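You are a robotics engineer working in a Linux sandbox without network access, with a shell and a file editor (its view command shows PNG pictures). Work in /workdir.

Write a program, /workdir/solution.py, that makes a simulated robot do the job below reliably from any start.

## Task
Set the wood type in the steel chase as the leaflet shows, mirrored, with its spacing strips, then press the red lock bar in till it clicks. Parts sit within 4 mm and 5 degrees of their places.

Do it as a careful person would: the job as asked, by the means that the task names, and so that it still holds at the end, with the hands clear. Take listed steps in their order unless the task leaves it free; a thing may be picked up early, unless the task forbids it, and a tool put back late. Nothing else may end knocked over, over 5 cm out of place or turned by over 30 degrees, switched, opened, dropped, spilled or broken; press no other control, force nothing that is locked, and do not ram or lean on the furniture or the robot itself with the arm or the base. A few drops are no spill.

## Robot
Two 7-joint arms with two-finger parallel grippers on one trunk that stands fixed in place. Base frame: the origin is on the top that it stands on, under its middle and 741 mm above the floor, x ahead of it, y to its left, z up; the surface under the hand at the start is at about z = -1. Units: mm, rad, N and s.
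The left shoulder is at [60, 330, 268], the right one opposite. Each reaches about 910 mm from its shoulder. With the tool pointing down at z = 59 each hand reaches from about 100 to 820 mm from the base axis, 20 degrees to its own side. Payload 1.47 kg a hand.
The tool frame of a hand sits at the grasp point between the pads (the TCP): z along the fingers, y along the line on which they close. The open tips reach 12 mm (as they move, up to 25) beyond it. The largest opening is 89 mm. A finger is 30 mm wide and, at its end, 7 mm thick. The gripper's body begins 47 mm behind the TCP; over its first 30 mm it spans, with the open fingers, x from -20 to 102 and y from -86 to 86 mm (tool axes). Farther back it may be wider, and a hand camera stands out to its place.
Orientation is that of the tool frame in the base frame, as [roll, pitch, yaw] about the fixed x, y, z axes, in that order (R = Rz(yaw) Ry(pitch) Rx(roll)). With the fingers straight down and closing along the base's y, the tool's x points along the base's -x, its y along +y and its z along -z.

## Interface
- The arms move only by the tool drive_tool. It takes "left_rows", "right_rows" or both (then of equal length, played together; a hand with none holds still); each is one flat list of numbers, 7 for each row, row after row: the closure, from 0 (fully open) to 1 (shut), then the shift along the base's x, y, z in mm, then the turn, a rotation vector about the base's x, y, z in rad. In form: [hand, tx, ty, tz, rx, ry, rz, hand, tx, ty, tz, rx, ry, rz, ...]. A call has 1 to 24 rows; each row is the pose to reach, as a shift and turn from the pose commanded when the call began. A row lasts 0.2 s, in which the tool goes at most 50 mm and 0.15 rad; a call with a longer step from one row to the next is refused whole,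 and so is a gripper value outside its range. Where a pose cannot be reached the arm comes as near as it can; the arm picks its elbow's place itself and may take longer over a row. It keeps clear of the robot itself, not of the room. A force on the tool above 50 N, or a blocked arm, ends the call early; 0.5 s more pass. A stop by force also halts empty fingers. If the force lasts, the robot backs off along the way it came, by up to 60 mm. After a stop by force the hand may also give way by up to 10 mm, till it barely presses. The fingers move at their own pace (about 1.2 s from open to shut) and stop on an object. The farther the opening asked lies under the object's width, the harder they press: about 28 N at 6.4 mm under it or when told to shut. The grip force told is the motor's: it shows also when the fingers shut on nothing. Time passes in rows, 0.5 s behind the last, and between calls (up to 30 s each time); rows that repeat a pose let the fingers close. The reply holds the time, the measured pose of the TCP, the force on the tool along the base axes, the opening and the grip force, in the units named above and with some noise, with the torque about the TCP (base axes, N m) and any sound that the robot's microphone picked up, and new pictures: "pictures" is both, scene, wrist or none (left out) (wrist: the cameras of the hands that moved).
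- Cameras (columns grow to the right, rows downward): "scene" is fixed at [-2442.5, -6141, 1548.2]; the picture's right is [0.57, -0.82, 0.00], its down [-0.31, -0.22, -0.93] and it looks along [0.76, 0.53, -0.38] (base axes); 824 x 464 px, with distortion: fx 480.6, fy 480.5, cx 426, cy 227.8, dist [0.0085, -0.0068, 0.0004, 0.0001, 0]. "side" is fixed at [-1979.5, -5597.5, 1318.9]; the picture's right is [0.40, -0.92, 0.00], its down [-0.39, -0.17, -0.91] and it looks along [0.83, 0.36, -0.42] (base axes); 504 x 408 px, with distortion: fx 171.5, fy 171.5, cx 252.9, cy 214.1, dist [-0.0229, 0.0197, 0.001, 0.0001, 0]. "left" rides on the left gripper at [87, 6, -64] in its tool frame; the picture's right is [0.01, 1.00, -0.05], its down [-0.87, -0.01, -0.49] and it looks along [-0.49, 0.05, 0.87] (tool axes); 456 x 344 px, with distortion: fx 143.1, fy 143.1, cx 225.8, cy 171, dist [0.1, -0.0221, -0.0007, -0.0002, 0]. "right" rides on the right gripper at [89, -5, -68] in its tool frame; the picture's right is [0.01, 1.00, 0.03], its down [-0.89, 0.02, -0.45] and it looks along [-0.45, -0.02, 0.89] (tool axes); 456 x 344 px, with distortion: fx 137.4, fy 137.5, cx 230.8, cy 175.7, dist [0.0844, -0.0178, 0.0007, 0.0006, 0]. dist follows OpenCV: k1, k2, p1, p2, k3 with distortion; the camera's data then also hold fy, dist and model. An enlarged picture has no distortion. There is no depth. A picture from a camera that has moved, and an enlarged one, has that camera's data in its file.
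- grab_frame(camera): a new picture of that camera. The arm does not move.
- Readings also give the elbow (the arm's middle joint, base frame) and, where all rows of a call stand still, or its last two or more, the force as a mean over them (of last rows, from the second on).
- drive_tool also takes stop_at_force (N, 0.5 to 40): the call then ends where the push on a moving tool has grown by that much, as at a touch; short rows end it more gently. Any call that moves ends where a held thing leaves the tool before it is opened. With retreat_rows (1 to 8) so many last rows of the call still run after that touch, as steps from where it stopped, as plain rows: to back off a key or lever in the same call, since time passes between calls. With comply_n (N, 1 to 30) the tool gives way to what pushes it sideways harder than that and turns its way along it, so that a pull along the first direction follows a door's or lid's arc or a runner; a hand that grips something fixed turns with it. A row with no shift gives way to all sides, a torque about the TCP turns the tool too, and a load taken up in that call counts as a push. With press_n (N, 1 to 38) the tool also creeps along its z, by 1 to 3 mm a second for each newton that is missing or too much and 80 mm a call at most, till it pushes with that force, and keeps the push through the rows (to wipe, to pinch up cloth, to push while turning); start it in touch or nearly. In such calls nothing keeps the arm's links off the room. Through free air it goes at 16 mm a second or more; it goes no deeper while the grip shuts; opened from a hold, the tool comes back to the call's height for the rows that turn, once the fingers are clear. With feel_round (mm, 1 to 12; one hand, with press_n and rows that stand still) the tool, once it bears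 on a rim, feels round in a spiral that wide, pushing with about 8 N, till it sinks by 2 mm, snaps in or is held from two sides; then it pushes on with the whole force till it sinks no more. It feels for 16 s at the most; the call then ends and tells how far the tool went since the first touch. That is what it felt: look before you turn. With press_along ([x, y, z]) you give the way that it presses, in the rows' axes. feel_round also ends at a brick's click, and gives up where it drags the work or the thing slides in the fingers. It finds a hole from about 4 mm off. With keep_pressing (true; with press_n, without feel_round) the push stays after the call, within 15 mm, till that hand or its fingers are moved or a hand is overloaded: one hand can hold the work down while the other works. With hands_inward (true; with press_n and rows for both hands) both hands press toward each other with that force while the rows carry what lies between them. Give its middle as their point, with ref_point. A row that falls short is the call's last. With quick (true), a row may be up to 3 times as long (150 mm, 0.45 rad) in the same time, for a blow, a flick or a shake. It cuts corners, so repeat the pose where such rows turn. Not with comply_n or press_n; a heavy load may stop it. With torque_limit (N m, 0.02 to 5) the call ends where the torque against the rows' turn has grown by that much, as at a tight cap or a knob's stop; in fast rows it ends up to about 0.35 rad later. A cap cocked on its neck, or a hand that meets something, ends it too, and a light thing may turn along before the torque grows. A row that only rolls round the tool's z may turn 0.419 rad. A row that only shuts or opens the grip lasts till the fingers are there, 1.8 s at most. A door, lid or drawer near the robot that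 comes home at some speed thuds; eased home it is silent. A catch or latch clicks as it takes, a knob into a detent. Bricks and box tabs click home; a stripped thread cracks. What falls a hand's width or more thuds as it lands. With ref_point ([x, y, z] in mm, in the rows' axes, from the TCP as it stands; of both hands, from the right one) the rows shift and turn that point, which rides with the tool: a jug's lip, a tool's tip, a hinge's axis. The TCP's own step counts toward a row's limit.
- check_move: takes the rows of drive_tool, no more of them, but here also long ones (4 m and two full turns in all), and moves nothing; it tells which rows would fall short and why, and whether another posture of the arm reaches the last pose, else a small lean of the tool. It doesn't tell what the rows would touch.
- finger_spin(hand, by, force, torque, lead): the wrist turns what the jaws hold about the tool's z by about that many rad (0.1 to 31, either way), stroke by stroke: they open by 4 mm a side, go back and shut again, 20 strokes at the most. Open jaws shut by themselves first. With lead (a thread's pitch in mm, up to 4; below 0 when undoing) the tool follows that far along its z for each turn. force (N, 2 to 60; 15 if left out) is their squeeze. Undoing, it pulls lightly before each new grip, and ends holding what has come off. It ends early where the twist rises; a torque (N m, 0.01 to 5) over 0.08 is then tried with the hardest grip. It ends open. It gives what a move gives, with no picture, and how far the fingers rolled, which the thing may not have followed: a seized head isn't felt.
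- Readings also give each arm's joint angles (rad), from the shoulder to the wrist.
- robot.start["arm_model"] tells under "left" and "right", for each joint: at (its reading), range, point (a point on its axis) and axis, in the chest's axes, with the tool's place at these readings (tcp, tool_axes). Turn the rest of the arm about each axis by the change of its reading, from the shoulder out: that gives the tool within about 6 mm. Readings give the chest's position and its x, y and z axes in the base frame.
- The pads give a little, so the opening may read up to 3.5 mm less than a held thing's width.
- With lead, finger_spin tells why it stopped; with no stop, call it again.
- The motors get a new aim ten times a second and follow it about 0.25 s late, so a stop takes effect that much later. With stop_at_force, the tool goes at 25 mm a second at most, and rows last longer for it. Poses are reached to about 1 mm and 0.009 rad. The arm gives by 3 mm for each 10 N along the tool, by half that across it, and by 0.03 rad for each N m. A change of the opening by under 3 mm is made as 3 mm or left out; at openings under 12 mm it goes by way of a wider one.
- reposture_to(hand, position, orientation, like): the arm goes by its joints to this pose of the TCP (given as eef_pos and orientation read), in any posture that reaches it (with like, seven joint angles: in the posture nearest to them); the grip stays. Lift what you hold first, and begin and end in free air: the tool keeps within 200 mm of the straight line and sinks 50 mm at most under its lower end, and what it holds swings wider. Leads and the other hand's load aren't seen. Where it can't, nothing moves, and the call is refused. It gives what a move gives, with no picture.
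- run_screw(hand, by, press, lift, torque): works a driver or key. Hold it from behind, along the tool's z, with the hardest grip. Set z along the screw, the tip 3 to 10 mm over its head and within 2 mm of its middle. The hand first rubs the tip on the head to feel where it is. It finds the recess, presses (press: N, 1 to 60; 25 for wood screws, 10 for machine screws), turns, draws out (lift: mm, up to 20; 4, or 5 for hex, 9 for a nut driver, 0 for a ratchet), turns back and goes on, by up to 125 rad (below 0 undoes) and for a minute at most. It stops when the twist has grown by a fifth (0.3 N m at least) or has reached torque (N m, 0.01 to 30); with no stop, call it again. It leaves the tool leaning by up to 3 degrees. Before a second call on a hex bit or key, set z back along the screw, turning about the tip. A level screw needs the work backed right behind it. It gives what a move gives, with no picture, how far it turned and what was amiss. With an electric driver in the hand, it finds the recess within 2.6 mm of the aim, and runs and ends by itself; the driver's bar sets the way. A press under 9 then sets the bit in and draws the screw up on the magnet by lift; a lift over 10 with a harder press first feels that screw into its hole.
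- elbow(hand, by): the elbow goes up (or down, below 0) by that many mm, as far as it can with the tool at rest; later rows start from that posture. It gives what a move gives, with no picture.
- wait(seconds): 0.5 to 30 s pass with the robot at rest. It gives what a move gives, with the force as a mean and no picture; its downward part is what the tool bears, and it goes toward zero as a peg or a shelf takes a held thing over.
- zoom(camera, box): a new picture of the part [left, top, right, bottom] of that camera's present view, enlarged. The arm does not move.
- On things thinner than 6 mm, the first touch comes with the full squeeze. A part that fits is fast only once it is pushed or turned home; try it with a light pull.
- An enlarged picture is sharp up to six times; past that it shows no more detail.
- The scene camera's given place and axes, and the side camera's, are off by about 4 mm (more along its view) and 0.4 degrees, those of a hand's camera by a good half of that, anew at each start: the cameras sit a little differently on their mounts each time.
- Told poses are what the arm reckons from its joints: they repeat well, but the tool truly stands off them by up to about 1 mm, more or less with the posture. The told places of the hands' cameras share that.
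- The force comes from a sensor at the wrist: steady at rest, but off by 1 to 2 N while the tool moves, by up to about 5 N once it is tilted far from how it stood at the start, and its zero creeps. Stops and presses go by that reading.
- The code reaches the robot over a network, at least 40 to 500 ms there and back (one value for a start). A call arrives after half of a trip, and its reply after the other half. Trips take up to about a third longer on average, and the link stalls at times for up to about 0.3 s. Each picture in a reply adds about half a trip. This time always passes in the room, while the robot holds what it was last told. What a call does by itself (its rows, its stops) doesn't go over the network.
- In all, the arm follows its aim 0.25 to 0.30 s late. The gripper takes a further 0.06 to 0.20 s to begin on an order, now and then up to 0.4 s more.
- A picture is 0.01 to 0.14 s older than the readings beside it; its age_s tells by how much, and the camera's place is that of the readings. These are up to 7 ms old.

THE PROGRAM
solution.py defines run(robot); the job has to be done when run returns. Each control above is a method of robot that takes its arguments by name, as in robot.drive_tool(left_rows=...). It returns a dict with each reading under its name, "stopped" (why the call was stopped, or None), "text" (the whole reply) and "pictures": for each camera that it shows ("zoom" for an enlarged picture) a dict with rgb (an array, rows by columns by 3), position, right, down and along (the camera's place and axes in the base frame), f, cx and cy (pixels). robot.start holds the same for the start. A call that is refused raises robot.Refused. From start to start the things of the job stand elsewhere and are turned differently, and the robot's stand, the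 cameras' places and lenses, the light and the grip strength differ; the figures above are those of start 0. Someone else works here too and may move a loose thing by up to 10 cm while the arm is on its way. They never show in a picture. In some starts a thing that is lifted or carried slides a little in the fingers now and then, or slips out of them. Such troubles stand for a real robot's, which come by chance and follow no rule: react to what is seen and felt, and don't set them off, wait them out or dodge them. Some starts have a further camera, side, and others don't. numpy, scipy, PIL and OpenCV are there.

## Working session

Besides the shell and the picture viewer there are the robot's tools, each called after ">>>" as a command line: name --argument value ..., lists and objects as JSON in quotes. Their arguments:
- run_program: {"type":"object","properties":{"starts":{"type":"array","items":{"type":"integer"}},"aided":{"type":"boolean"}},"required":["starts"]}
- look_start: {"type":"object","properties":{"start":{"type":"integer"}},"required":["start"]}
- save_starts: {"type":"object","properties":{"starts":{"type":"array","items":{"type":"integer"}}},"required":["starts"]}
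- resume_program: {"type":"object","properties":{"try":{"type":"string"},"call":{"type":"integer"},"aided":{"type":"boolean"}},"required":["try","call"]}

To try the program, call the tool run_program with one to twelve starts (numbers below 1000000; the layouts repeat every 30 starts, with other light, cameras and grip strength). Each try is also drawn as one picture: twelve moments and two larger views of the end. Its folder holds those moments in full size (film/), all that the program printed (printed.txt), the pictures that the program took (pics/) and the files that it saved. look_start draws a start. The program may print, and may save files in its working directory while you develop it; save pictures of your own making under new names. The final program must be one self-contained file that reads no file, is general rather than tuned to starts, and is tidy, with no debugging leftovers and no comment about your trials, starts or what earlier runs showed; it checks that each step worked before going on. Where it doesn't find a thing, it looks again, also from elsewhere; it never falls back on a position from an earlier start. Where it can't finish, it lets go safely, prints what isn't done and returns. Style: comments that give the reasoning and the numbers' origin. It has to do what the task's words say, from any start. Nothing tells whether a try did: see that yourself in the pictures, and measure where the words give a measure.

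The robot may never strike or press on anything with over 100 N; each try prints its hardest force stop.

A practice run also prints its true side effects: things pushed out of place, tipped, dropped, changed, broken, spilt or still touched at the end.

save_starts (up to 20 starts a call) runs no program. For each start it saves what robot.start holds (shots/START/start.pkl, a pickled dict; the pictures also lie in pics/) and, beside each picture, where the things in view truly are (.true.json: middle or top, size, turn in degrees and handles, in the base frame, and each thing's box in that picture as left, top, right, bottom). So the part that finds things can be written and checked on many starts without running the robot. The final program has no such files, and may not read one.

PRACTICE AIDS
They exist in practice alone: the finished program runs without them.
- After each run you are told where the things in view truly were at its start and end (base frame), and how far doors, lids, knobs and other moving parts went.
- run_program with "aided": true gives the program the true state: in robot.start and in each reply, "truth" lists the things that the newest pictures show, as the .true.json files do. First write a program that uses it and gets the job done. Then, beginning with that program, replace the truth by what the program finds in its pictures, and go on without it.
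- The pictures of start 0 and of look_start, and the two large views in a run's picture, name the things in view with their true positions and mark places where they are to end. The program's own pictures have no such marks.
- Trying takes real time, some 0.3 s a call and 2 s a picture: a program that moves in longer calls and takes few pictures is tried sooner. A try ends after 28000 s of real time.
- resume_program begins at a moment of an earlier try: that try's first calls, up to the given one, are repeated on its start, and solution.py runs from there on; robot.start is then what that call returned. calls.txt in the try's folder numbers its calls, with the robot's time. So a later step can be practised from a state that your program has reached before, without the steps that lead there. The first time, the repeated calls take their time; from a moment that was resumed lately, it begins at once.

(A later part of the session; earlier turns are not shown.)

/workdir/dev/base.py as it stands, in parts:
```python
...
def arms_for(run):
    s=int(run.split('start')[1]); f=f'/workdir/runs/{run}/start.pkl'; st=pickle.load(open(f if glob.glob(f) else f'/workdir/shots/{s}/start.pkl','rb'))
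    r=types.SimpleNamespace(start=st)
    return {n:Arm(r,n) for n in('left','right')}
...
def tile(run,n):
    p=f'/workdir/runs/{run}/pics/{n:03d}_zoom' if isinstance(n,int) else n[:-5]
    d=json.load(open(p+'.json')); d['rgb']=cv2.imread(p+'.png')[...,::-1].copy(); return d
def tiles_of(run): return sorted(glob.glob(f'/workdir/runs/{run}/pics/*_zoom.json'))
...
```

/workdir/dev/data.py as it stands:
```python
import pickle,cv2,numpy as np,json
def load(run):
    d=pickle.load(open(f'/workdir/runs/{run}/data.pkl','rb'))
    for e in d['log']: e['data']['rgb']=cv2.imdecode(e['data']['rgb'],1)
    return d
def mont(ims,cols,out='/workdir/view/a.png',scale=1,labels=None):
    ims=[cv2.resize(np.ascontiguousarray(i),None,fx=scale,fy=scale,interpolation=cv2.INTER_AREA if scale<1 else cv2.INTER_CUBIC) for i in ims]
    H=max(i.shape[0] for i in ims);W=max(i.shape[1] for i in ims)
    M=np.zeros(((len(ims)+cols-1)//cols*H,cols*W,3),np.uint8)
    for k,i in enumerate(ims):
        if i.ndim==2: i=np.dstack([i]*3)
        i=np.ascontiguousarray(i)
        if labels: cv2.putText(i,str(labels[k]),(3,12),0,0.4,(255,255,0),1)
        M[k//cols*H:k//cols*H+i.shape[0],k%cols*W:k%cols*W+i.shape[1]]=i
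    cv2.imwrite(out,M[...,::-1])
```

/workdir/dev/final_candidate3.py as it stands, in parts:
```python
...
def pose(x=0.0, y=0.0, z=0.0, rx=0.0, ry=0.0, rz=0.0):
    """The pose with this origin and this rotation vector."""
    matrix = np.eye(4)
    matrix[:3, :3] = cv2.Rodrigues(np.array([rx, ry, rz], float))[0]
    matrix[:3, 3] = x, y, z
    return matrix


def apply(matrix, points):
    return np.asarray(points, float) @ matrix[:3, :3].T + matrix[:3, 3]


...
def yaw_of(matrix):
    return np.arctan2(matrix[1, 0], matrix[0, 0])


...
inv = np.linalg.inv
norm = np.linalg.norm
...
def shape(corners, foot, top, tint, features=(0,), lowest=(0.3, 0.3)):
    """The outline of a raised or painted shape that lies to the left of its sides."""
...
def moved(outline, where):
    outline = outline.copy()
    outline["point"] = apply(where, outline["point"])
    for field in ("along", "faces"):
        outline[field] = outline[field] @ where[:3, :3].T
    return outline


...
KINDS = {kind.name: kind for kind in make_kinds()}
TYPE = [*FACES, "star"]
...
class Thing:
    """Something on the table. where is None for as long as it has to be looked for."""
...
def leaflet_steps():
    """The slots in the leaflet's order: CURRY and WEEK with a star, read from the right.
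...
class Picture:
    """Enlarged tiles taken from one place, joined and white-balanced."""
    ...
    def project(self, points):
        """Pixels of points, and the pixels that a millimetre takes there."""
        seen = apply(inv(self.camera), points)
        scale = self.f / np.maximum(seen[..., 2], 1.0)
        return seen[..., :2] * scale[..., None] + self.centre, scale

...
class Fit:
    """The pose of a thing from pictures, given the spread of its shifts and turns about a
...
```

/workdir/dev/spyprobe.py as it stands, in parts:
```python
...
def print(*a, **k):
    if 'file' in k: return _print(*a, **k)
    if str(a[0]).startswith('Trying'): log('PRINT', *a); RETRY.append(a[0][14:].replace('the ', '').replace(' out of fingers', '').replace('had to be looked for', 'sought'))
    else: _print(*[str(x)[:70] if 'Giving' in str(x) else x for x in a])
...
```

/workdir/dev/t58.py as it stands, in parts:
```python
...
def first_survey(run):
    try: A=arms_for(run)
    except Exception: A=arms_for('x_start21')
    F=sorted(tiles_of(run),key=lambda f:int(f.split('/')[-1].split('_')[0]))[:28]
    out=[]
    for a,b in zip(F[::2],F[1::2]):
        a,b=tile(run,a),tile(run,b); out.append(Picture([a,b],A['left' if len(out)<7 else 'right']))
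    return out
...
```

>>> run_program --starts '[4305,4334,4366,4397,4428,4459,4490,4505,4538,4570]'

```text
start 4305: the program ran to its end; ended at 918 s after 503 calls; force stops 0; side effects: none; picture: runs/052_start4305/film.png
truly, at the start (base frame, mm): steel chase middle [337.0, -155.0, 6.0], turned -47.0 degrees; green spacing strip middle [668.0, -380.0, 4.0], turned -148.0 degrees; wood letter c middle [505.0, -110.0, 10.0], turned -17.0 degrees; wood letter r middle [277.0, 85.0, 10.0], turned 74.0 degrees; wood letter y middle [218.0, -272.0, 10.0], turned 52.0 degrees; wood letter k middle [593.0, -390.0, 10.0], turned 125.0 degrees; star block middle [261.0, 4.0, 10.0], turned -152.0 degrees; lock bar middle [496.0, -516.0, 9.0], turned -107.0 degrees; wood letter t middle [598.0, -289.0, 10.0], turned -42.0 degrees; leaflet middle [509.0, 125.0, 131.0], turned -47.0 degrees; wood letter a middle [406.0, -302.0, 10.0], turned -44.0 degrees; proof pad middle [834.0, -262.0, 4.0], turned -63.0 degrees
truly, at the end (base frame, mm): steel chase middle [338.0, -155.0, 6.0], turned -47.0 degrees; green spacing strip middle [284.0, -96.0, 8.0], turned -47.0 degrees; wood letter c middle [414.0, -188.0, 14.0], turned -47.0 degrees; wood letter r middle [350.0, -119.0, 14.0], turned -47.0 degrees; wood letter y middle [327.0, -94.0, 14.0], turned -47.0 degrees; wood letter w middle [362.0, -223.0, 14.0], turned -47.0 degrees; wood letter k middle [303.0, -159.0, 14.0], turned -47.0 degrees; star block middle [280.0, -135.0, 14.0], turned 133.0 degrees; lock bar middle [298.0, -205.0, 13.0], turned -48.0 degrees
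Trying again: the E had to be looked for.
Trying again: the W slipped out of the fingers.
The forme is set, and the lock bar has clicked.

start 4334: the program ran to its end; ended at 772 s after 463 calls; force stops 1, the hardest at 50 N; side effects: none; picture: runs/052_start4334/film.png
truly, at the start (base frame, mm): steel chase middle [236.0, 134.0, 4.0], turned -1.0 degrees; green spacing strip middle [444.0, 232.0, 2.0], turned -38.0 degrees; brown spacing strip middle [322.0, 478.0, 2.0], turned -28.0 degrees; brown spacing strip middle [351.0, -227.0, 2.0], turned 179.0 degrees; wood letter c middle [483.0, -253.0, 8.0], turned 69.0 degrees; wood letter u middle [456.0, 123.0, 8.0], turned 91.0 degrees; wood letter r middle [476.0, 517.0, 8.0], turned -87.0 degrees; wood letter r middle [294.0, 270.0, 8.0], turned -25.0 degrees; wood letter y middle [187.0, 321.0, 8.0], turned -112.0 degrees; wood letter w middle [420.0, 384.0, 8.0], turned -178.0 degrees; wood letter e middle [316.0, 373.0, 8.0], turned 103.0 degrees; wood letter k middle [361.0, 673.0, 8.0], turned 97.0 degrees; star block middle [366.0, -39.0, 8.0], turned 120.0 degrees; lock bar middle [469.0, -109.0, 7.0], turned 1.0 degrees; leaflet middle [629.0, 194.0, 129.0], turned -89.0 degrees; wood letter a middle [294.0, -58.0, 8.0], turned -71.0 degrees
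truly, at the end (base frame, mm): steel chase middle [236.0, 134.0, 4.0], turned -1.0 degrees; green spacing strip middle [157.0, 136.0, 6.0], turned -1.0 degrees; brown spacing strip middle [249.0, 199.0, 6.0], turned 179.0 degrees; brown spacing strip middle [247.0, 137.0, 6.0], turned 179.0 degrees; wood letter c middle [313.0, 166.0, 12.0], turned -1.0 degrees; wood letter u middle [283.0, 167.0, 12.0], turned -1.0 degrees; wood letter r middle [252.0, 167.0, 12.0], turned -1.0 degrees; wood letter r middle [219.0, 168.0, 12.0], turned -1.0 degrees; wood letter y middle [185.0, 169.0, 12.0], turned -1.0 degrees; wood letter w middle [302.0, 104.0, 12.0], turned -1.0 degrees; wood letter e middle [244.0, 105.0, 12.0], turned -1.0 degrees; wood letter e middle [268.0, 105.0, 12.0], turned -1.0 degrees; wood letter k middle [215.0, 106.0, 12.0], turned -1.0 degrees; star block middle [182.0, 107.0, 12.0], turned 179.0 degrees; lock bar middle [245.0, 71.0, 11.0], turned -1.0 degrees
Trying again: the R slipped out of the fingers.
The forme is set, and the lock bar has clicked.

start 4366: the program ran to its end; ended at 812 s after 436 calls; force stops 0; side effects: none; picture: runs/052_start4366/film.png
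truly, at the start (base frame, mm): steel chase middle [282.0, -99.0, -1.0], turned -107.0 degrees; green spacing strip middle [330.0, -601.0, -3.0], turned 62.0 degrees; brown spacing strip middle [336.0, 188.0, -3.0], turned -128.0 degrees; brown spacing strip middle [193.0, 241.0, -3.0], turned 1.0 degrees; wood letter c middle [124.0, 127.0, 3.0], turned 128.0 degrees; wood letter u middle [289.0, -432.0, 3.0], turned -35.0 degrees; wood letter r middle [442.0, -82.0, 3.0], turned 93.0 degrees; wood letter r middle [453.0, 128.0, 3.0], turned -172.0 degrees; wood letter y middle [371.0, 308.0, 3.0], turned -70.0 degrees; wood letter w middle [513.0, 178.0, 3.0], turned 150.0 degrees; wood letter e middle [399.0, -422.0, 3.0], turned 36.0 degrees; wood letter e middle [48.0, -189.0, 3.0], turned -60.0 degrees; wood letter k middle [139.0, -219.0, 3.0], turned 109.0 degrees; star block middle [457.0, 342.0, 3.0], turned -161.0 degrees; lock bar middle [90.0, -443.0, 2.0], turned -15.0 degrees; leaflet middle [603.0, -175.0, 124.0], turned -99.0 degrees
truly, at the end (base frame, mm): steel chase middle [282.0, -98.0, -1.0], turned -107.0 degrees; green spacing strip middle [306.0, -22.0, 1.0], turned -107.0 degrees; brown spacing strip middle [341.0, -127.0, 1.0], turned -107.0 degrees; brown spacing strip middle [281.0, -109.0, 1.0], turned -107.0 degrees; wood letter c middle [291.0, -180.0, 7.0], turned -107.0 degrees; wood letter u middle [300.0, -152.0, 7.0], turned -107.0 degrees; wood letter r middle [319.0, -91.0, 7.0], turned -107.0 degrees; wood letter r middle [310.0, -122.0, 7.0], turned -107.0 degrees; wood letter y middle [329.0, -59.0, 7.0], turned -107.0 degrees; wood letter w middle [235.0, -153.0, 7.0], turned -108.0 degrees; wood letter e middle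 [245.0, -121.0, 7.0], turned -107.0 degrees; wood letter e middle [252.0, -98.0, 7.0], turned -107.0 degrees; wood letter k middle [261.0, -70.0, 7.0], turned -107.0 degrees; star block middle [271.0, -39.0, 7.0], turned 73.0 degrees; lock bar middle [219.0, -89.0, 6.0], turned -107.0 degrees
Trying again: the lock bar had to be looked for.
The forme is set, and the lock bar has clicked.

start 4397: the program ran to its end; ended at 818 s after 428 calls; force stops 0; side effects: none; picture: runs/052_start4397/film.png
truly, at the start (base frame, mm): steel chase middle [309.0, 5.0, 4.0], turned 168.0 degrees; green spacing strip middle [390.0, -196.0, 2.0], turned -17.0 degrees; brown spacing strip middle [450.0, 303.0, 2.0], turned 6.0 degrees; brown spacing strip middle [346.0, 202.0, 2.0], turned -35.0 degrees; wood letter c middle [338.0, 411.0, 8.0], turned -139.0 degrees; wood letter u middle [253.0, 424.0, 8.0], turned -81.0 degrees; wood letter r middle [319.0, -148.0, 8.0], turned -179.0 degrees; wood letter r middle [481.0, 105.0, 8.0], turned -123.0 degrees; wood letter y middle [496.0, 202.0, 8.0], turned 53.0 degrees; wood letter w middle [239.0, 307.0, 8.0], turned 136.0 degrees; wood letter e middle [316.0, 321.0, 8.0], turned 102.0 degrees; wood letter k middle [133.0, -115.0, 8.0], turned 103.0 degrees; star block middle [378.0, -318.0, 8.0], turned -126.0 degrees; lock bar middle [248.0, -347.0, 7.0], turned -22.0 degrees; leaflet middle [619.0, -25.0, 129.0], turned -97.0 degrees; wood letter a middle [233.0, -111.0, 8.0], turned -93.0 degrees
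truly, at the end (base frame, mm): steel chase middle [309.0, 5.0, 4.0], turned 168.0 degrees; green spacing strip middle [387.0, -12.0, 6.0], turned -12.0 degrees; brown spacing strip middle [299.0, 4.0, 6.0], turned -12.0 degrees; brown spacing strip middle [286.0, -57.0, 6.0], turned -12.0 degrees; wood letter c middle [229.0, -13.0, 12.0], turned 168.0 degrees; wood letter u middle [258.0, -19.0, 12.0], turned 168.0 degrees; wood letter r middle [319.0, -32.0, 12.0], turned 168.0 degrees; wood letter r middle [288.0, -25.0, 12.0], turned 168.0 degrees; wood letter y middle [353.0, -39.0, 12.0], turned 168.0 degrees; wood letter w middle [250.0, 46.0, 12.0], turned 168.0 degrees; wood letter e middle [307.0, 34.0, 12.0], turned 168.0 degrees; wood letter e middle [283.0, 39.0, 12.0], turned 168.0 degrees; wood letter k middle [335.0, 28.0, 12.0], turned 168.0 degrees; star block middle [367.0, 22.0, 12.0], turned -12.0 degrees; lock bar middle [312.0, 68.0, 11.0], turned 168.0 degrees
The forme is set, and the lock bar has clicked.

start 4428: the program ran to its end; ended at 717 s after 415 calls; force stops 0; side effects: none; picture: runs/052_start4428/film.png
truly, at the start (base frame, mm): steel chase middle [352.0, 122.0, 0.0], turned -92.0 degrees; green spacing strip middle [430.0, 321.0, -2.0], turned -32.0 degrees; brown spacing strip middle [255.0, 382.0, -2.0], turned -102.0 degrees; brown spacing strip middle [478.0, -103.0, -2.0], turned 64.0 degrees; wood letter c middle [355.0, 331.0, 4.0], turned 49.0 degrees; wood letter u middle [313.0, 567.0, 4.0], turned 147.0 degrees; wood letter r middle [444.0, -238.0, 4.0], turned 173.0 degrees; wood letter r middle [380.0, 572.0, 4.0], turned -35.0 degrees; wood letter y middle [441.0, 466.0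, 4.0], turned 11.0 degrees; wood letter w middle [503.0, 107.0, 4.0], turned 40.0 degrees; wood letter e middle [153.0, 201.0, 4.0], turned -130.0 degrees; wood letter e middle [192.0, -312.0, 4.0], turned -11.0 degrees; wood letter k middle [285.0, -138.0, 4.0], turned 99.0 degrees; star block middle [202.0, -20.0, 4.0], turned 140.0 degrees; lock bar middle [306.0, -346.0, 3.0], turned 70.0 degrees; leaflet middle [661.0, 105.0, 125.0], turned -95.0 degrees
truly, at the end (base frame, mm): steel chase middle [352.0, 122.0, 0.0], turned -92.0 degrees; green spacing strip middle [355.0, 202.0, 2.0], turned -92.0 degrees; brown spacing strip middle [354.0, 112.0, 2.0], turned -92.0 degrees; brown spacing strip middle [416.0, 110.0, 2.0], turned -92.0 degrees; wood letter c middle [383.0, 45.0, 8.0], turned -92.0 degrees; wood letter u middle [384.0, 75.0, 8.0], turned -92.0 degrees; wood letter r middle [386.0, 139.0, 8.0], turned -92.0 degrees; wood letter r middle [385.0, 107.0, 8.0], turned -92.0 degrees; wood letter y middle [388.0, 173.0, 8.0], turned -92.0 degrees; wood letter w middle [321.0, 56.0, 8.0], turned -92.0 degrees; wood letter e middle [323.0, 115.0, 8.0], turned -92.0 degrees; wood letter e middle [323.0, 91.0, 8.0], turned -92.0 degrees; wood letter k middle [324.0, 144.0, 8.0], turned -92.0 degrees; star block middle [326.0, 177.0, 8.0], turned 88.0 degrees; lock bar middle [289.0, 115.0, 7.0], turned -93.0 degrees
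Trying again: the E had to be looked for.
The forme is set, and the lock bar has clicked.

start 4459: the program ran to its end; ended at 1168 s after 592 calls; force stops 0; side effects: none; picture: runs/052_start4459/film.png
truly, at the start (base frame, mm): steel chase middle [238.0, -144.0, 0.0], turned -102.0 degrees; green spacing strip middle [402.0, 347.0, -2.0], turned 116.0 degrees; brown spacing strip middle [357.0, 233.0, -2.0], turned 151.0 degrees; brown spacing strip middle [367.0, -416.0, -2.0], turned 155.0 degrees; wood letter c middle [287.0, -319.0, 3.0], turned -54.0 degrees; wood letter u middle [271.0, 376.0, 3.0], turned -41.0 degrees; wood letter r middle [456.0, 157.0, 3.0], turned -37.0 degrees; wood letter r middle [63.0, -421.0, 3.0], turned -119.0 degrees; wood letter y middle [231.0, -502.0, 3.0], turned -172.0 degrees; wood letter w middle [351.0, 144.0, 3.0], turned -136.0 degrees; wood letter e middle [0.0, -136.0, 3.0], turned 171.0 degrees; wood letter e middle [320.0, 22.0, 3.0], turned -71.0 degrees; wood letter k middle [281.0, 130.0, 3.0], turned -102.0 degrees; star block middle [128.0, 30.0, 3.0], turned -102.0 degrees; lock bar middle [291.0, -639.0, 2.0], turned -92.0 degrees; leaflet middle [547.0, -133.0, 124.0], turned -98.0 degrees
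truly, at the end (base frame, mm): steel chase middle [238.0, -144.0, 0.0], turned -102.0 degrees; green spacing strip middle [255.0, -66.0, 2.0], turned 78.0 degrees; brown spacing strip middle [239.0, -153.0, 2.0], turned -102.0 degrees; brown spacing strip middle [299.0, -167.0, 2.0], turned 78.0 degrees; wood letter c middle [255.0, -225.0, 7.0], turned -102.0 degrees; wood letter u middle [262.0, -195.0, 7.0], turned -102.0 degrees; wood letter r middle [268.0, -165.0, 7.0], turned -102.0 degrees; wood letter r middle [275.0, -134.0, 7.0], turned -102.0 degrees; wood letter y middle [282.0, -100.0, 7.0], turned -102.0 degrees; wood letter w middle [196.0, -203.0, 7.0], turned -102.0 degrees; wood letter e middle [204.0, -169.0, 7.0], turned -102.0 degrees; wood letter e middle [209.0, -146.0, 7.0], turned -102.0 degrees; wood letter k middle [215.0, -117.0, 7.0], turned -102.0 degrees; lock bar middle [175.0, -141.0, 6.0], turned -102.0 degrees
Trying again: the fingers missed the brown strip.
Trying again: the brown strip had to be looked for.
Trying again: the Y slipped out of the fingers.
The forme is set, and the lock bar has clicked.

start 4490: the program ran to its end; ended at 1067 s after 590 calls; force stops 0; side effects: none; picture: runs/052_start4490/film.png
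truly, at the start (base frame, mm): steel chase middle [262.0, 230.0, 6.0], turned 19.0 degrees; green spacing strip middle [-17.0, 544.0, 4.0], turned 35.0 degrees; brown spacing strip middle [243.0, 749.0, 4.0], turned -128.0 degrees; brown spacing strip middle [437.0, 20.0, 4.0], turned 131.0 degrees; wood letter c middle [98.0, 423.0, 9.0], turned 102.0 degrees; wood letter u middle [280.0, 395.0, 9.0], turned 66.0 degrees; wood letter r middle [137.0, 567.0, 9.0], turned -112.0 degrees; wood letter r middle [86.0, 79.0, 9.0], turned -172.0 degrees; wood letter y middle [180.0, 2.0, 9.0], turned -159.0 degrees; wood letter w middle [307.0, 77.0, 9.0], turned -69.0 degrees; wood letter e middle [286.0, 509.0, 9.0], turned 90.0 degrees; wood letter e middle [231.0, -105.0, 9.0], turned 115.0 degrees; wood letter k middle [403.0, 555.0, 9.0], turned -117.0 degrees; star block middle [223.0, 493.0, 9.0], turned 101.0 degrees; lock bar middle [412.0, -171.0, 8.0], turned -69.0 degrees; leaflet middle [574.0, 272.0, 130.0], turned -72.0 degrees
truly, at the end (base frame, mm): steel chase middle [262.0, 230.0, 6.0], turned 19.0 degrees; green spacing strip middle [187.0, 204.0, 8.0], turned 19.0 degrees; brown spacing strip middle [270.0, 236.0, 8.0], turned 19.0 degrees; brown spacing strip middle [251.0, 295.0, 8.0], turned 19.0 degrees; wood letter c middle [322.0, 287.0, 13.0], turned 19.0 degrees; wood letter u middle [294.0, 277.0, 13.0], turned 19.0 degrees; wood letter r middle [265.0, 267.0, 13.0], turned 19.0 degrees; wood letter r middle [234.0, 256.0, 13.0], turned 19.0 degrees; wood letter y middle [202.0, 245.0, 13.0], turned 19.0 degrees; wood letter w middle [334.0, 225.0, 13.0], turned 19.0 degrees; wood letter e middle [279.0, 206.0, 13.0], turned 19.0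 degrees; wood letter e middle [302.0, 214.0, 13.0], turned 19.0 degrees; wood letter k middle [252.0, 196.0, 13.0], turned 19.0 degrees; star block middle [220.0, 186.0, 13.0], turned 19.0 degrees; lock bar middle [292.0, 174.0, 12.0], turned 19.0 degrees
Trying again: the W slipped out of the fingers.
The forme is set, and the lock bar has clicked.

start 4505: the program ran to its end; ended at 853 s after 483 calls; force stops 0; side effects: none; picture: runs/052_start4505/film.png
truly, at the start (base frame, mm): steel chase middle [274.0, 89.0, 1.0], turned 86.0 degrees; green spacing strip middle [550.0, -187.0, -1.0], turned -82.0 degrees; brown spacing strip middle [477.0, 469.0, -1.0], turned 58.0 degrees; brown spacing strip middle [358.0, 548.0, -1.0], turned 69.0 degrees; wood letter c middle [278.0, 258.0, 5.0], turned -96.0 degrees; wood letter u middle [289.0, 349.0, 5.0], turned 2.0 degrees; wood letter r middle [464.0, 116.0, 5.0], turned -160.0 degrees; wood letter r middle [367.0, 278.0, 5.0], turned -128.0 degrees; wood letter y middle [388.0, 438.0, 5.0], turned -84.0 degrees; wood letter w middle [125.0, -24.0, 5.0], turned 86.0 degrees; wood letter e middle [393.0, -244.0, 5.0], turned 73.0 degrees; wood letter e middle [309.0, -235.0, 5.0], turned 11.0 degrees; wood letter k middle [276.0, -327.0, 5.0], turned 7.0 degrees; star block middle [404.0, -70.0, 5.0], turned -161.0 degrees; lock bar middle [318.0, -445.0, 4.0], turned -56.0 degrees; leaflet middle [661.0, 85.0, 126.0], turned -87.0 degrees
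truly, at the end (base frame, mm): steel chase middle [274.0, 89.0, 1.0], turned 86.0 degrees; green spacing strip middle [268.0, 10.0, 3.0], turned 86.0 degrees; brown spacing strip middle [210.0, 103.0, 3.0], turned 86.0 degrees; brown spacing strip middle [272.0, 99.0, 3.0], turned -94.0 degrees; wood letter c middle [246.0, 166.0, 9.0], turned 86.0 degrees; wood letter u middle [243.0, 137.0, 9.0], turned 86.0 degrees; wood letter r middle [239.0, 74.0, 9.0], turned 86.0 degrees; wood letter r middle [241.0, 106.0, 9.0], turned 86.0 degrees; wood letter y middle [237.0, 40.0, 9.0], turned 86.0 degrees; wood letter w middle [307.0, 154.0, 9.0], turned 86.0 degrees; wood letter e middle [305.0, 120.0, 9.0], turned 86.0 degrees; wood letter e middle [303.0, 96.0, 9.0], turned 86.0 degrees; wood letter k middle [301.0, 67.0, 9.0], turned 86.0 degrees; star block middle [299.0, 34.0, 9.0], turned -94.0 degrees; lock bar middle [337.0, 95.0, 8.0], turned 86.0 degrees
Trying again: the C had to be looked for.
The forme is set, and the lock bar has clicked.

start 4538: the program ran to its end; ended at 1252 s after 728 calls; force stops 0; side effects: none; picture: runs/052_start4538/film.png
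truly, at the start (base frame, mm): steel chase middle [244.0, 223.0, 6.0], turned -84.0 degrees; green spacing strip middle [238.0, 510.0, 4.0], turned 4.0 degrees; brown spacing strip middle [80.0, 651.0, 4.0], turned -11.0 degrees; brown spacing strip middle [281.0, -140.0, 4.0], turned -37.0 degrees; wood letter c middle [329.0, 49.0, 10.0], turned -171.0 degrees; wood letter u middle [457.0, -144.0, 10.0], turned 91.0 degrees; wood letter r middle [17.0, 227.0, 10.0], turned -51.0 degrees; wood letter r middle [-81.0, 378.0, 10.0], turned 100.0 degrees; wood letter y middle [272.0, 65.0, 10.0], turned 173.0 degrees; wood letter w middle [405.0, 524.0, 10.0], turned 68.0 degrees; wood letter e middle [230.0, 372.0, 10.0], turned -117.0 degrees; wood letter e middle [368.0, 319.0, 10.0], turned -61.0 degrees; wood letter k middle [169.0, 472.0, 10.0], turned 106.0 degrees; leaflet middle [547.0, 194.0, 131.0], turned -82.0 degrees; wood letter t middle [302.0, -26.0, 10.0], turned -29.0 degrees; proof pad middle [646.0, -199.0, 4.0], turned -77.0 degrees
truly, at the end (base frame, mm): steel chase middle [244.0, 223.0, 6.0], turned -84.0 degrees; green spacing strip middle [236.0, 303.0, 8.0], turned -84.0 degrees; brown spacing strip middle [248.0, 213.0, 8.0], turned 96.0 degrees; wood letter c middle [286.0, 153.0, 14.0], turned -84.0 degrees; wood letter r middle [276.0, 245.0, 14.0], turned -84.0 degrees; wood letter r middle [279.0, 213.0, 14.0], turned -84.0 degrees; wood letter y middle [272.0, 279.0, 14.0], turned -84.0 degrees; wood letter w middle [223.0, 155.0, 14.0], turned -84.0 degrees; wood letter e middle [217.0, 212.0, 14.0], turned -84.0 degrees; wood letter e middle [220.0, 189.0, 14.0], turned -84.0 degrees; wood letter k middle [214.0, 241.0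, 14.0], turned -84.0 degrees
Trying again: the Y slipped out of the fingers.
Trying again: the R had to be looked for.
Trying again: the E lies otherwise than it seemed.
The forme is set, and the lock bar has clicked.

start 4570: the program ran to its end; ended at 1068 s after 616 calls; force stops 0; side effects: none; picture: runs/052_start4570/film.png
truly, at the start (base frame, mm): steel chase middle [278.0, 149.0, -1.0], turned -93.0 degrees; green spacing strip middle [353.0, -189.0, -3.0], turned 175.0 degrees; brown spacing strip middle [212.0, 539.0, -3.0], turned -8.0 degrees; brown spacing strip middle [212.0, 700.0, -3.0], turned 35.0 degrees; wood letter c middle [294.0, 451.0, 3.0], turned -166.0 degrees; wood letter u middle [366.0, -46.0, 3.0], turned 5.0 degrees; wood letter r middle [86.0, -95.0, 3.0], turned -128.0 degrees; wood letter r middle [19.0, 436.0, 3.0], turned 159.0 degrees; wood letter y middle [120.0, 20.0, 3.0], turned -57.0 degrees; wood letter w middle [76.0, 120.0, 3.0], turned -150.0 degrees; wood letter e middle [423.0, 387.0, 3.0], turned 87.0 degrees; wood letter e middle [258.0, 377.0, 3.0], turned 55.0 degrees; wood letter k middle [290.0, -10.0, 3.0], turned -173.0 degrees; star block middle [413.0, 600.0, 3.0], turned 18.0 degrees; lock bar middle [203.0, -180.0, 2.0], turned -11.0 degrees; leaflet middle [569.0, 88.0, 124.0], turned -86.0 degrees
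truly, at the end (base frame, mm): steel chase middle [278.0, 149.0, -1.0], turned -93.0 degrees; green spacing strip middle [282.0, 229.0, 1.0], turned 87.0 degrees; brown spacing strip middle [342.0, 136.0, 1.0], turned -93.0 degrees; brown spacing strip middle [280.0, 138.0, 1.0], turned 87.0 degrees; wood letter c middle [307.0, 72.0, 7.0], turned -93.0 degrees; wood letter u middle [309.0, 102.0, 7.0], turned -93.0 degrees; wood letter r middle [312.0, 165.0, 7.0], turned -93.0 degrees; wood letter r middle [310.0, 133.0, 7.0], turned -93.0 degrees; wood letter w middle [246.0, 85.0, 7.0], turned -93.0 degrees; wood letter e middle [248.0, 118.0, 7.0], turned -93.0 degrees; wood letter e middle [249.0, 142.0, 7.0], turned -93.0 degrees; wood letter k middle [251.0, 171.0, 7.0], turned -93.0 degrees; star block middle [252.0, 204.0, 7.0], turned 87.0 degrees; lock bar middle [215.0, 142.0, 6.0], turned -93.0 degrees
Trying again: the brown strip had to be looked for.
Trying again: the R slipped out of the fingers.
Trying again: the W slipped out of the fingers.
Trying again: the lock bar slipped out of the fingers.
The forme is set, and the lock bar has clicked.
```

```bash
cd /workdir; cmp solution.py dev/final_candidate3.py && echo same; cd dev; cat > chk2.py <<'EOF'
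# stdin lines: start chase-x y yaw, then tokens NAME x y (g green, b brown, s star, l lock bar)
from base import *
full={'g':'green strip','b':'brown strip','s':'star','l':'lock bar'}
slots=list(leaflet_steps())
for line in sys.stdin:
    t=line.split()
    if not t: continue
    c=pose(float(t[1]),float(t[2]),rz=np.radians(float(t[3]))); out=[]
    for n,x,y in zip(t[4::3],t[5::3],t[6::3]):
        q=apply(inv(c),[float(x),float(y),0])[:2]
        out.append((min(norm(q-s.seat[:2,3]) for s in slots if s.name==full.get(n,n)),n))
    print(t[0],len(out),'parts listed; worst',max(out)[1],round(max(out)[0],1))
EOF
python chk2.py <<'EOF'
4305 338 -155 -47 g 284 -96 C 414 -188 R 350 -119 Y 327 -94 W 362 -223 K 303 -159 s 280 -135 l 298 -205
4334 236 134 -1 g 157 136 b 249 199 b 247 137 C 313 166 U 283 167 R 252 167 R 219 168 Y 185 169 W 302 104 E 244 105 E 268 105 K 215 106 s 182 107 l 245 71
4366 282 -98 -107 g 306 -22 b 341 -127 b 281 -109 C 291 -180 U 300 -152 R 319 -91 R 310 -122 Y 329 -59 W 235 -153 E 245 -121 E 252 -98 K 261 -70 s 271 -39 l 219 -89
4397 309 5 168 g 387 -12 b 299 4 b 286 -57 C 229 -13 U 258 -19 R 319 -32 R 288 -25 Y 353 -39 W 250 46 E 307 34 E 283 39 K 335 28 s 367 22 l 312 68
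4428 352 122 -92 g 355 202 b 354 112 b 416 110 C 383 45 U 384 75 R 386 139 R 385 107 Y 388 173 W 321 56 E 323 115 E 323 91 K 324 144 s 326 177 l 289 115
4459 238 -144 -102 g 255 -66 b 239 -153 b 299 -167 C 255 -225 U 262 -195 R 268 -165 R 275 -134 Y 282 -100 W 196 -203 E 204 -169 E 209 -146 K 215 -117 l 175 -141
4490 262 230 19 g 187 204 b 270 236 b 251 295 C 322 287 U 294 277 R 265 267 R 234 256 Y 202 245 W 334 225 E 279 206 E 302 214 K 252 196 s 220 186 l 292 174
4505 274 89 86 g 268 10 b 210 103 b 272 99 C 246 166 U 243 137 R 239 74 R 241 106 Y 237 40 W 307 154 E 305 120 E 303 96 K 301 67 s 299 34 l 337 95
4538 244 223 -84 g 236 303 b 248 213 C 286 153 R 276 245 R 279 213 Y 272 279 W 223 155 E 217 212 E 220 189 K 214 241
4570 278 149 -93 g 282 229 b 342 136 b 280 138 C 307 72 U 309 102 R 312 165 R 310 133 W 246 85 E 248 118 E 249 142 K 251 171 s 252 204 l 215 142
EOF
cat > ends.py <<'EOF'
# ends.py RUN... : the last enlarged picture that each try took of the forme
from base import *
ims=[]
for run in sys.argv[1:]:
    f=sorted(tiles_of(run),key=lambda f:int(f.split('/')[-1].split('_')[0]))[-1]
    im=cv2.resize(tile(run,f)['rgb'],(600,452)); cv2.putText(im,run,(8,22),0,.7,(255,255,0),2); ims.append(im)
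ims+=[ims[0]*0]*(len(ims)%2)
cv2.imwrite('/workdir/view/ends.png',np.vstack([np.hstack(ims[i:i+2]) for i in range(0,len(ims),2)])[...,::-1])
EOF
python ends.py 052_start4305 052_start4459 052_start4538 052_start4570; ls ../runs/052_start4538/film; grep -n -i "limit\|stopped" ../runs/052_start4334/calls.txt | cut -c1-200 | head -5; head -3 ../runs/052_start4334/calls.txt | cut -c1-200
```

```text
same
4305 8 parts listed; worst l 2.5
4334 14 parts listed; worst C 2.5
4366 14 parts listed; worst C 2.3
4397 14 parts listed; worst l 1.3
4428 14 parts listed; worst C 1.9
4459 13 parts listed; worst C 1.8
4490 14 parts listed; worst l 1.7
4505 14 parts listed; worst l 1.5
4538 10 parts listed; worst E 0.9
4570 13 parts listed; worst C 1.7
00_0s.png
01_35s.png
02_101s.png
03_143s.png
04_205s.png
05_294s.png
06_409s.png
07_569s.png
08_782s.png
09_918s.png
10_1074s.png
11_1252s.png
1 0.8 s drive_tool
2 1.9 s drive_tool
3 4.4 s reposture_to
```

View /workdir/view/ends.png

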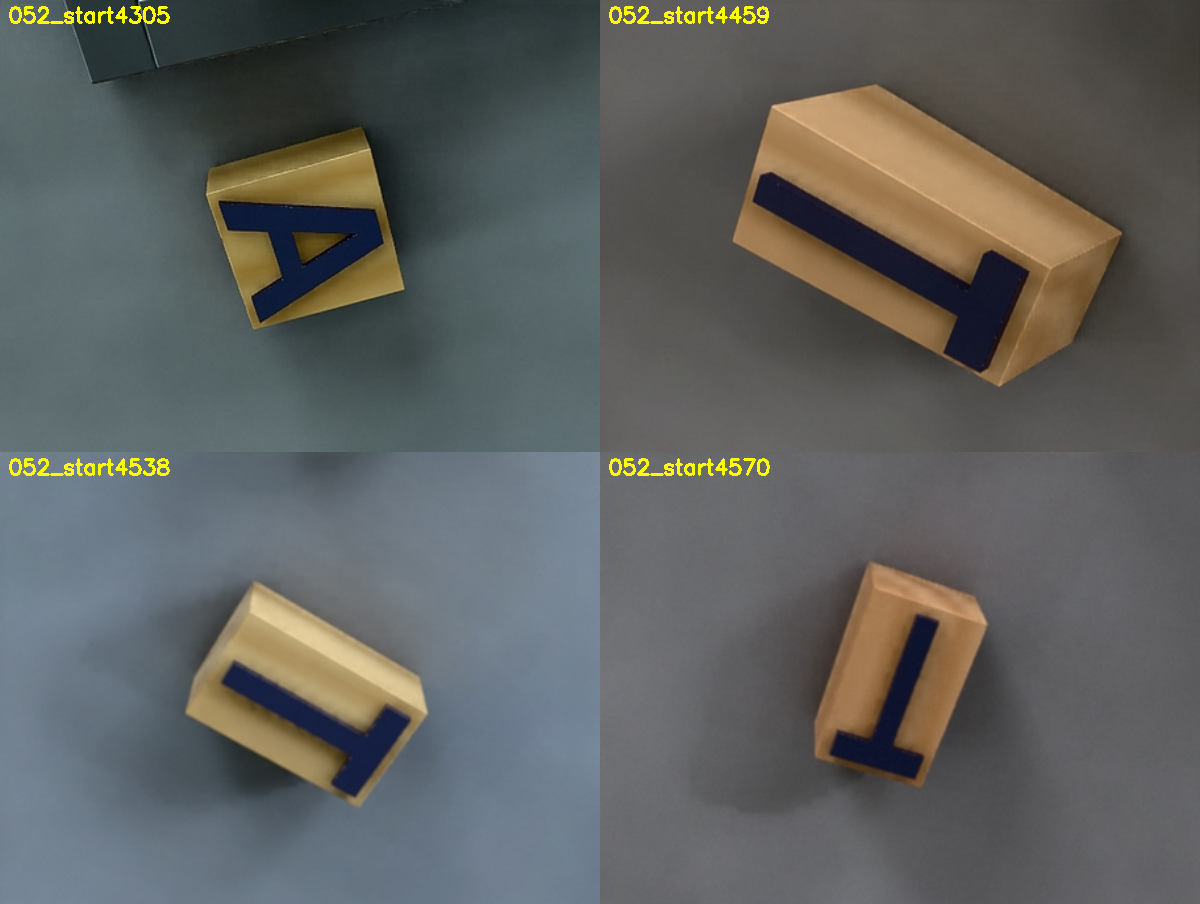

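View /workdir/runs/052_start4538/film.png

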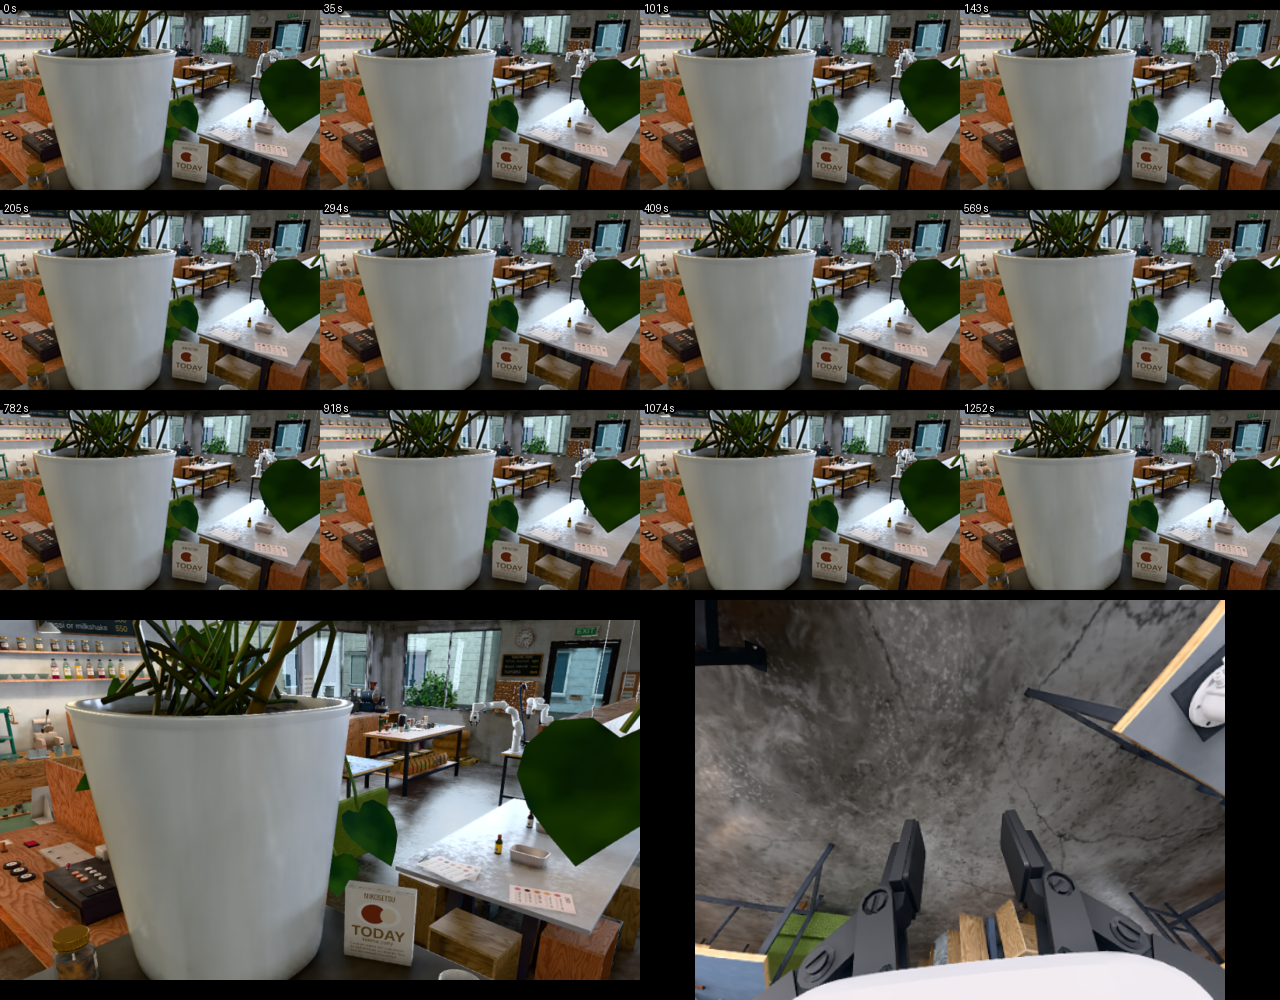

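```bash
cd /workdir/dev; cat > ends2.py <<'EOF'
# stdin: run chase-x y z yaw. Shows the last picture that holds the forme and measures each part in it against the chase.
from base import *
slots=list(leaflet_steps()); ims=[]
for line in sys.stdin:
    run,*v=line.split(); x,y,z,yaw=map(float,v); c=pose(x,y,z-8,rz=np.radians(yaw)); A=arms_for('x_start21')['left']; A.gap=0
    F=sorted(tiles_of(run),key=lambda f:int(f.split('/')[-1].split('_')[0]))
    for back,f in enumerate(F[::-1]):
        p=Picture([tile(run,f)],A); px,sc=p.project(apply(c,[(a,b,20) for a in(-85,85) for b in(-70,70)]))
        if ((px>0)&(px<p.rgb.shape[1::-1])).all(): break
    solids=[]
    for s in slots:
        t=Thing(s.name); t.where=c@s.seat; solids.append(t.solids())
    whole=np.concatenate([KINDS['chase'].outline]+[moved(KINDS[s.name].first,s.seat) for s in slots if s.name in TYPE])
    c=Fit([p],whole,c,(5,5,5,.01,.01,.05),(6,4,2,1.5,1)).where; out=[]
    for s in slots:
        if s.name in TYPE:
            g=Fit([p],KINDS[s.name].first,c@s.seat,(5,5,.1,0,0,.1),(3,1.5,1)); d=inv(c@s.seat)@g.where
            out.append(f'{s.name} {norm(d[:2,3]):.1f}/{np.degrees(yaw_of(d)):.0f}({g.score:.1f})')
    print(run,'picture',-1-back,*out)
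    im=cv2.resize(tile(run,f)['rgb'],(700,528)); cv2.putText(im,run,(8,22),0,.7,(255,255,0),2); ims.append(im)
ims+=[ims[0]*0]*(len(ims)%2)
cv2.imwrite('/workdir/view/ends2.png',np.vstack([np.hstack(ims[i:i+2]) for i in range(0,len(ims),2)])[...,::-1])
EOF
python ends2.py <<'EOF'
052_start4305 338 -155 6 -47
052_start4459 238 -144 0 -102
052_start4538 244 223 6 -84
052_start4570 278 149 -1 -93
EOF
sed -n 55,100p ../runs/052_start4334/calls.txt | tr '\n' ';'
```

```text
052_start4305 picture -8 Y 0.1/-0(1.0) R 0.1/0(1.0) R 0.1/0(1.0) U 0.2/0(1.0) C 1.6/-2(0.8) star 0.1/0(0.7) K 0.1/0(1.0) E 0.1/-0(1.0) E 0.0/-0(1.0) W 0.2/-0(1.0)
052_start4459 picture -13 Y 0.3/0(1.0) R 0.1/1(1.0) R 0.0/1(1.0) U 0.2/0(1.0) C 1.0/-1(0.9) star 0.1/1(0.9) K 0.1/0(1.0) E 0.1/0(1.0) E 0.1/0(1.0) W 0.2/-0(1.0)
052_start4538 picture -50 Y 0.1/0(1.0) R 0.2/1(1.0) R 0.2/1(1.0) U 0.5/0(0.7) C 0.1/-1(0.4) star 0.0/0(1.0) K 0.1/0(1.0) E 0.4/-0(0.9) E 2.4/1(0.3) W 3.1/-0(0.1)
052_start4570 picture -13 Y 0.4/-0(0.8) R 0.1/1(1.0) R 0.4/1(1.0) U 0.5/1(0.9) C 0.9/-2(0.9) star 0.3/0(0.8) K 0.1/0(0.7) E 0.2/-0(0.7) E 0.2/-0(0.7) W 0.8/0(0.7)
55 85.6 s reposture_to;56 85.7 s zoom;57 88.2 s reposture_to;58 88.3 s zoom;59 90.9 s reposture_to;60 91.0 s zoom;61 93.5 s reposture_to;62 93.6 s zoom;63 98.4 s reposture_to;64 98.5 s zoom;65 102.7 s drive_tool;66 105.4 s drive_tool;67 110.8 s drive_tool;68 111.8 s wait;69 113.0 s drive_tool;70 116.0 s drive_tool;71 117.9 s reposture_to;72 120.4 s reposture_to;73 122.2 s reposture_to;74 124.7 s reposture_to;75 127.2 s reposture_to;76 129.8 s reposture_to;77 131.7 s reposture_to;78 133.4 s reposture_to;79 133.4 s zoom;80 135.9 s reposture_to;81 136.0 s zoom;82 138.7 s reposture_to;83 138.9 s zoom;84 141.4 s reposture_to;85 141.5 s zoom;86 145.9 s reposture_to;87 145.9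 s zoom;88 150.2 s drive_tool;89 152.9 s drive_tool;90 155.8 s drive_tool;91 156.9 s wait;92 158.0 s drive_tool;93 159.9 s reposture_to;94 161.6 s reposture_to;95 164.1 s reposture_to;96 167.0 s reposture_to;97 169.2 s reposture_to;98 170.9 s reposture_to;99 172.6 s reposture_to;100 175.1 s reposture_to;
```

View /workdir/view/ends2.png

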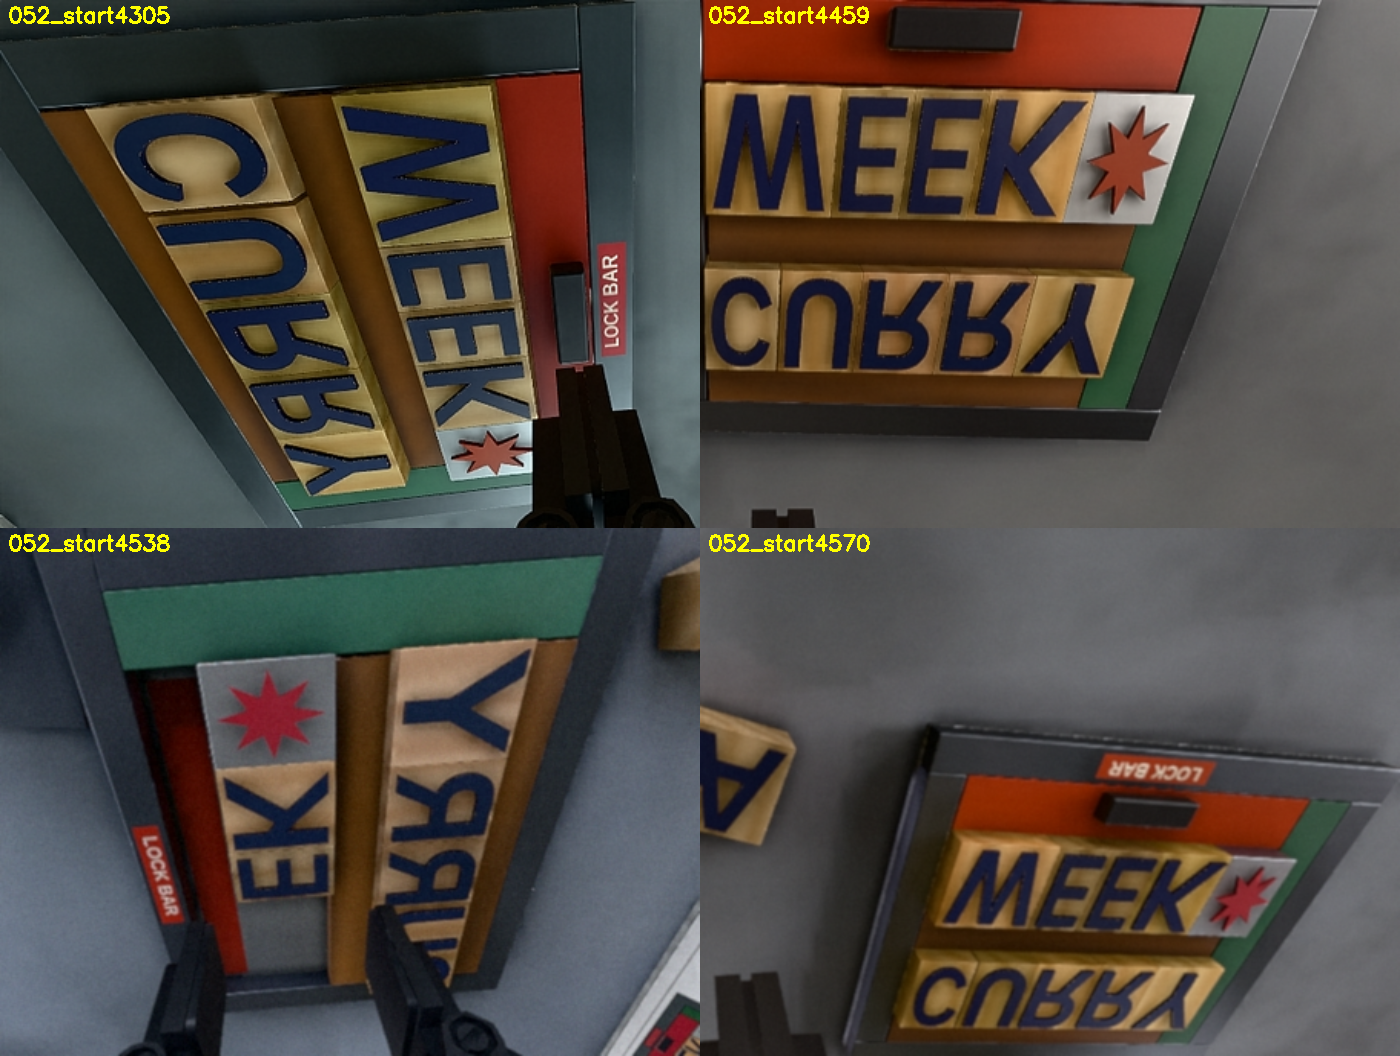

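```bash
cd /workdir/dev; cat > /tmp/f.py <<'EOF'
from base import *
run='052_start4538'; F=sorted(tiles_of(run),key=lambda f:int(f.split('/')[-1].split('_')[0])); ims=[]
for i in range(-18,-6):
    im=cv2.resize(tile(run,F[i])['rgb'],(456,344)); cv2.putText(im,str(i),(8,22),0,.7,(255,255,0),2); ims.append(im)
cv2.imwrite('/workdir/view/ends3.png',np.vstack([np.hstack(ims[i:i+4]) for i in range(0,12,4)])[...,::-1])
EOF
PYTHONPATH=.:$PYTHONPATH python /tmp/f.py
```

```text
(no output)
```

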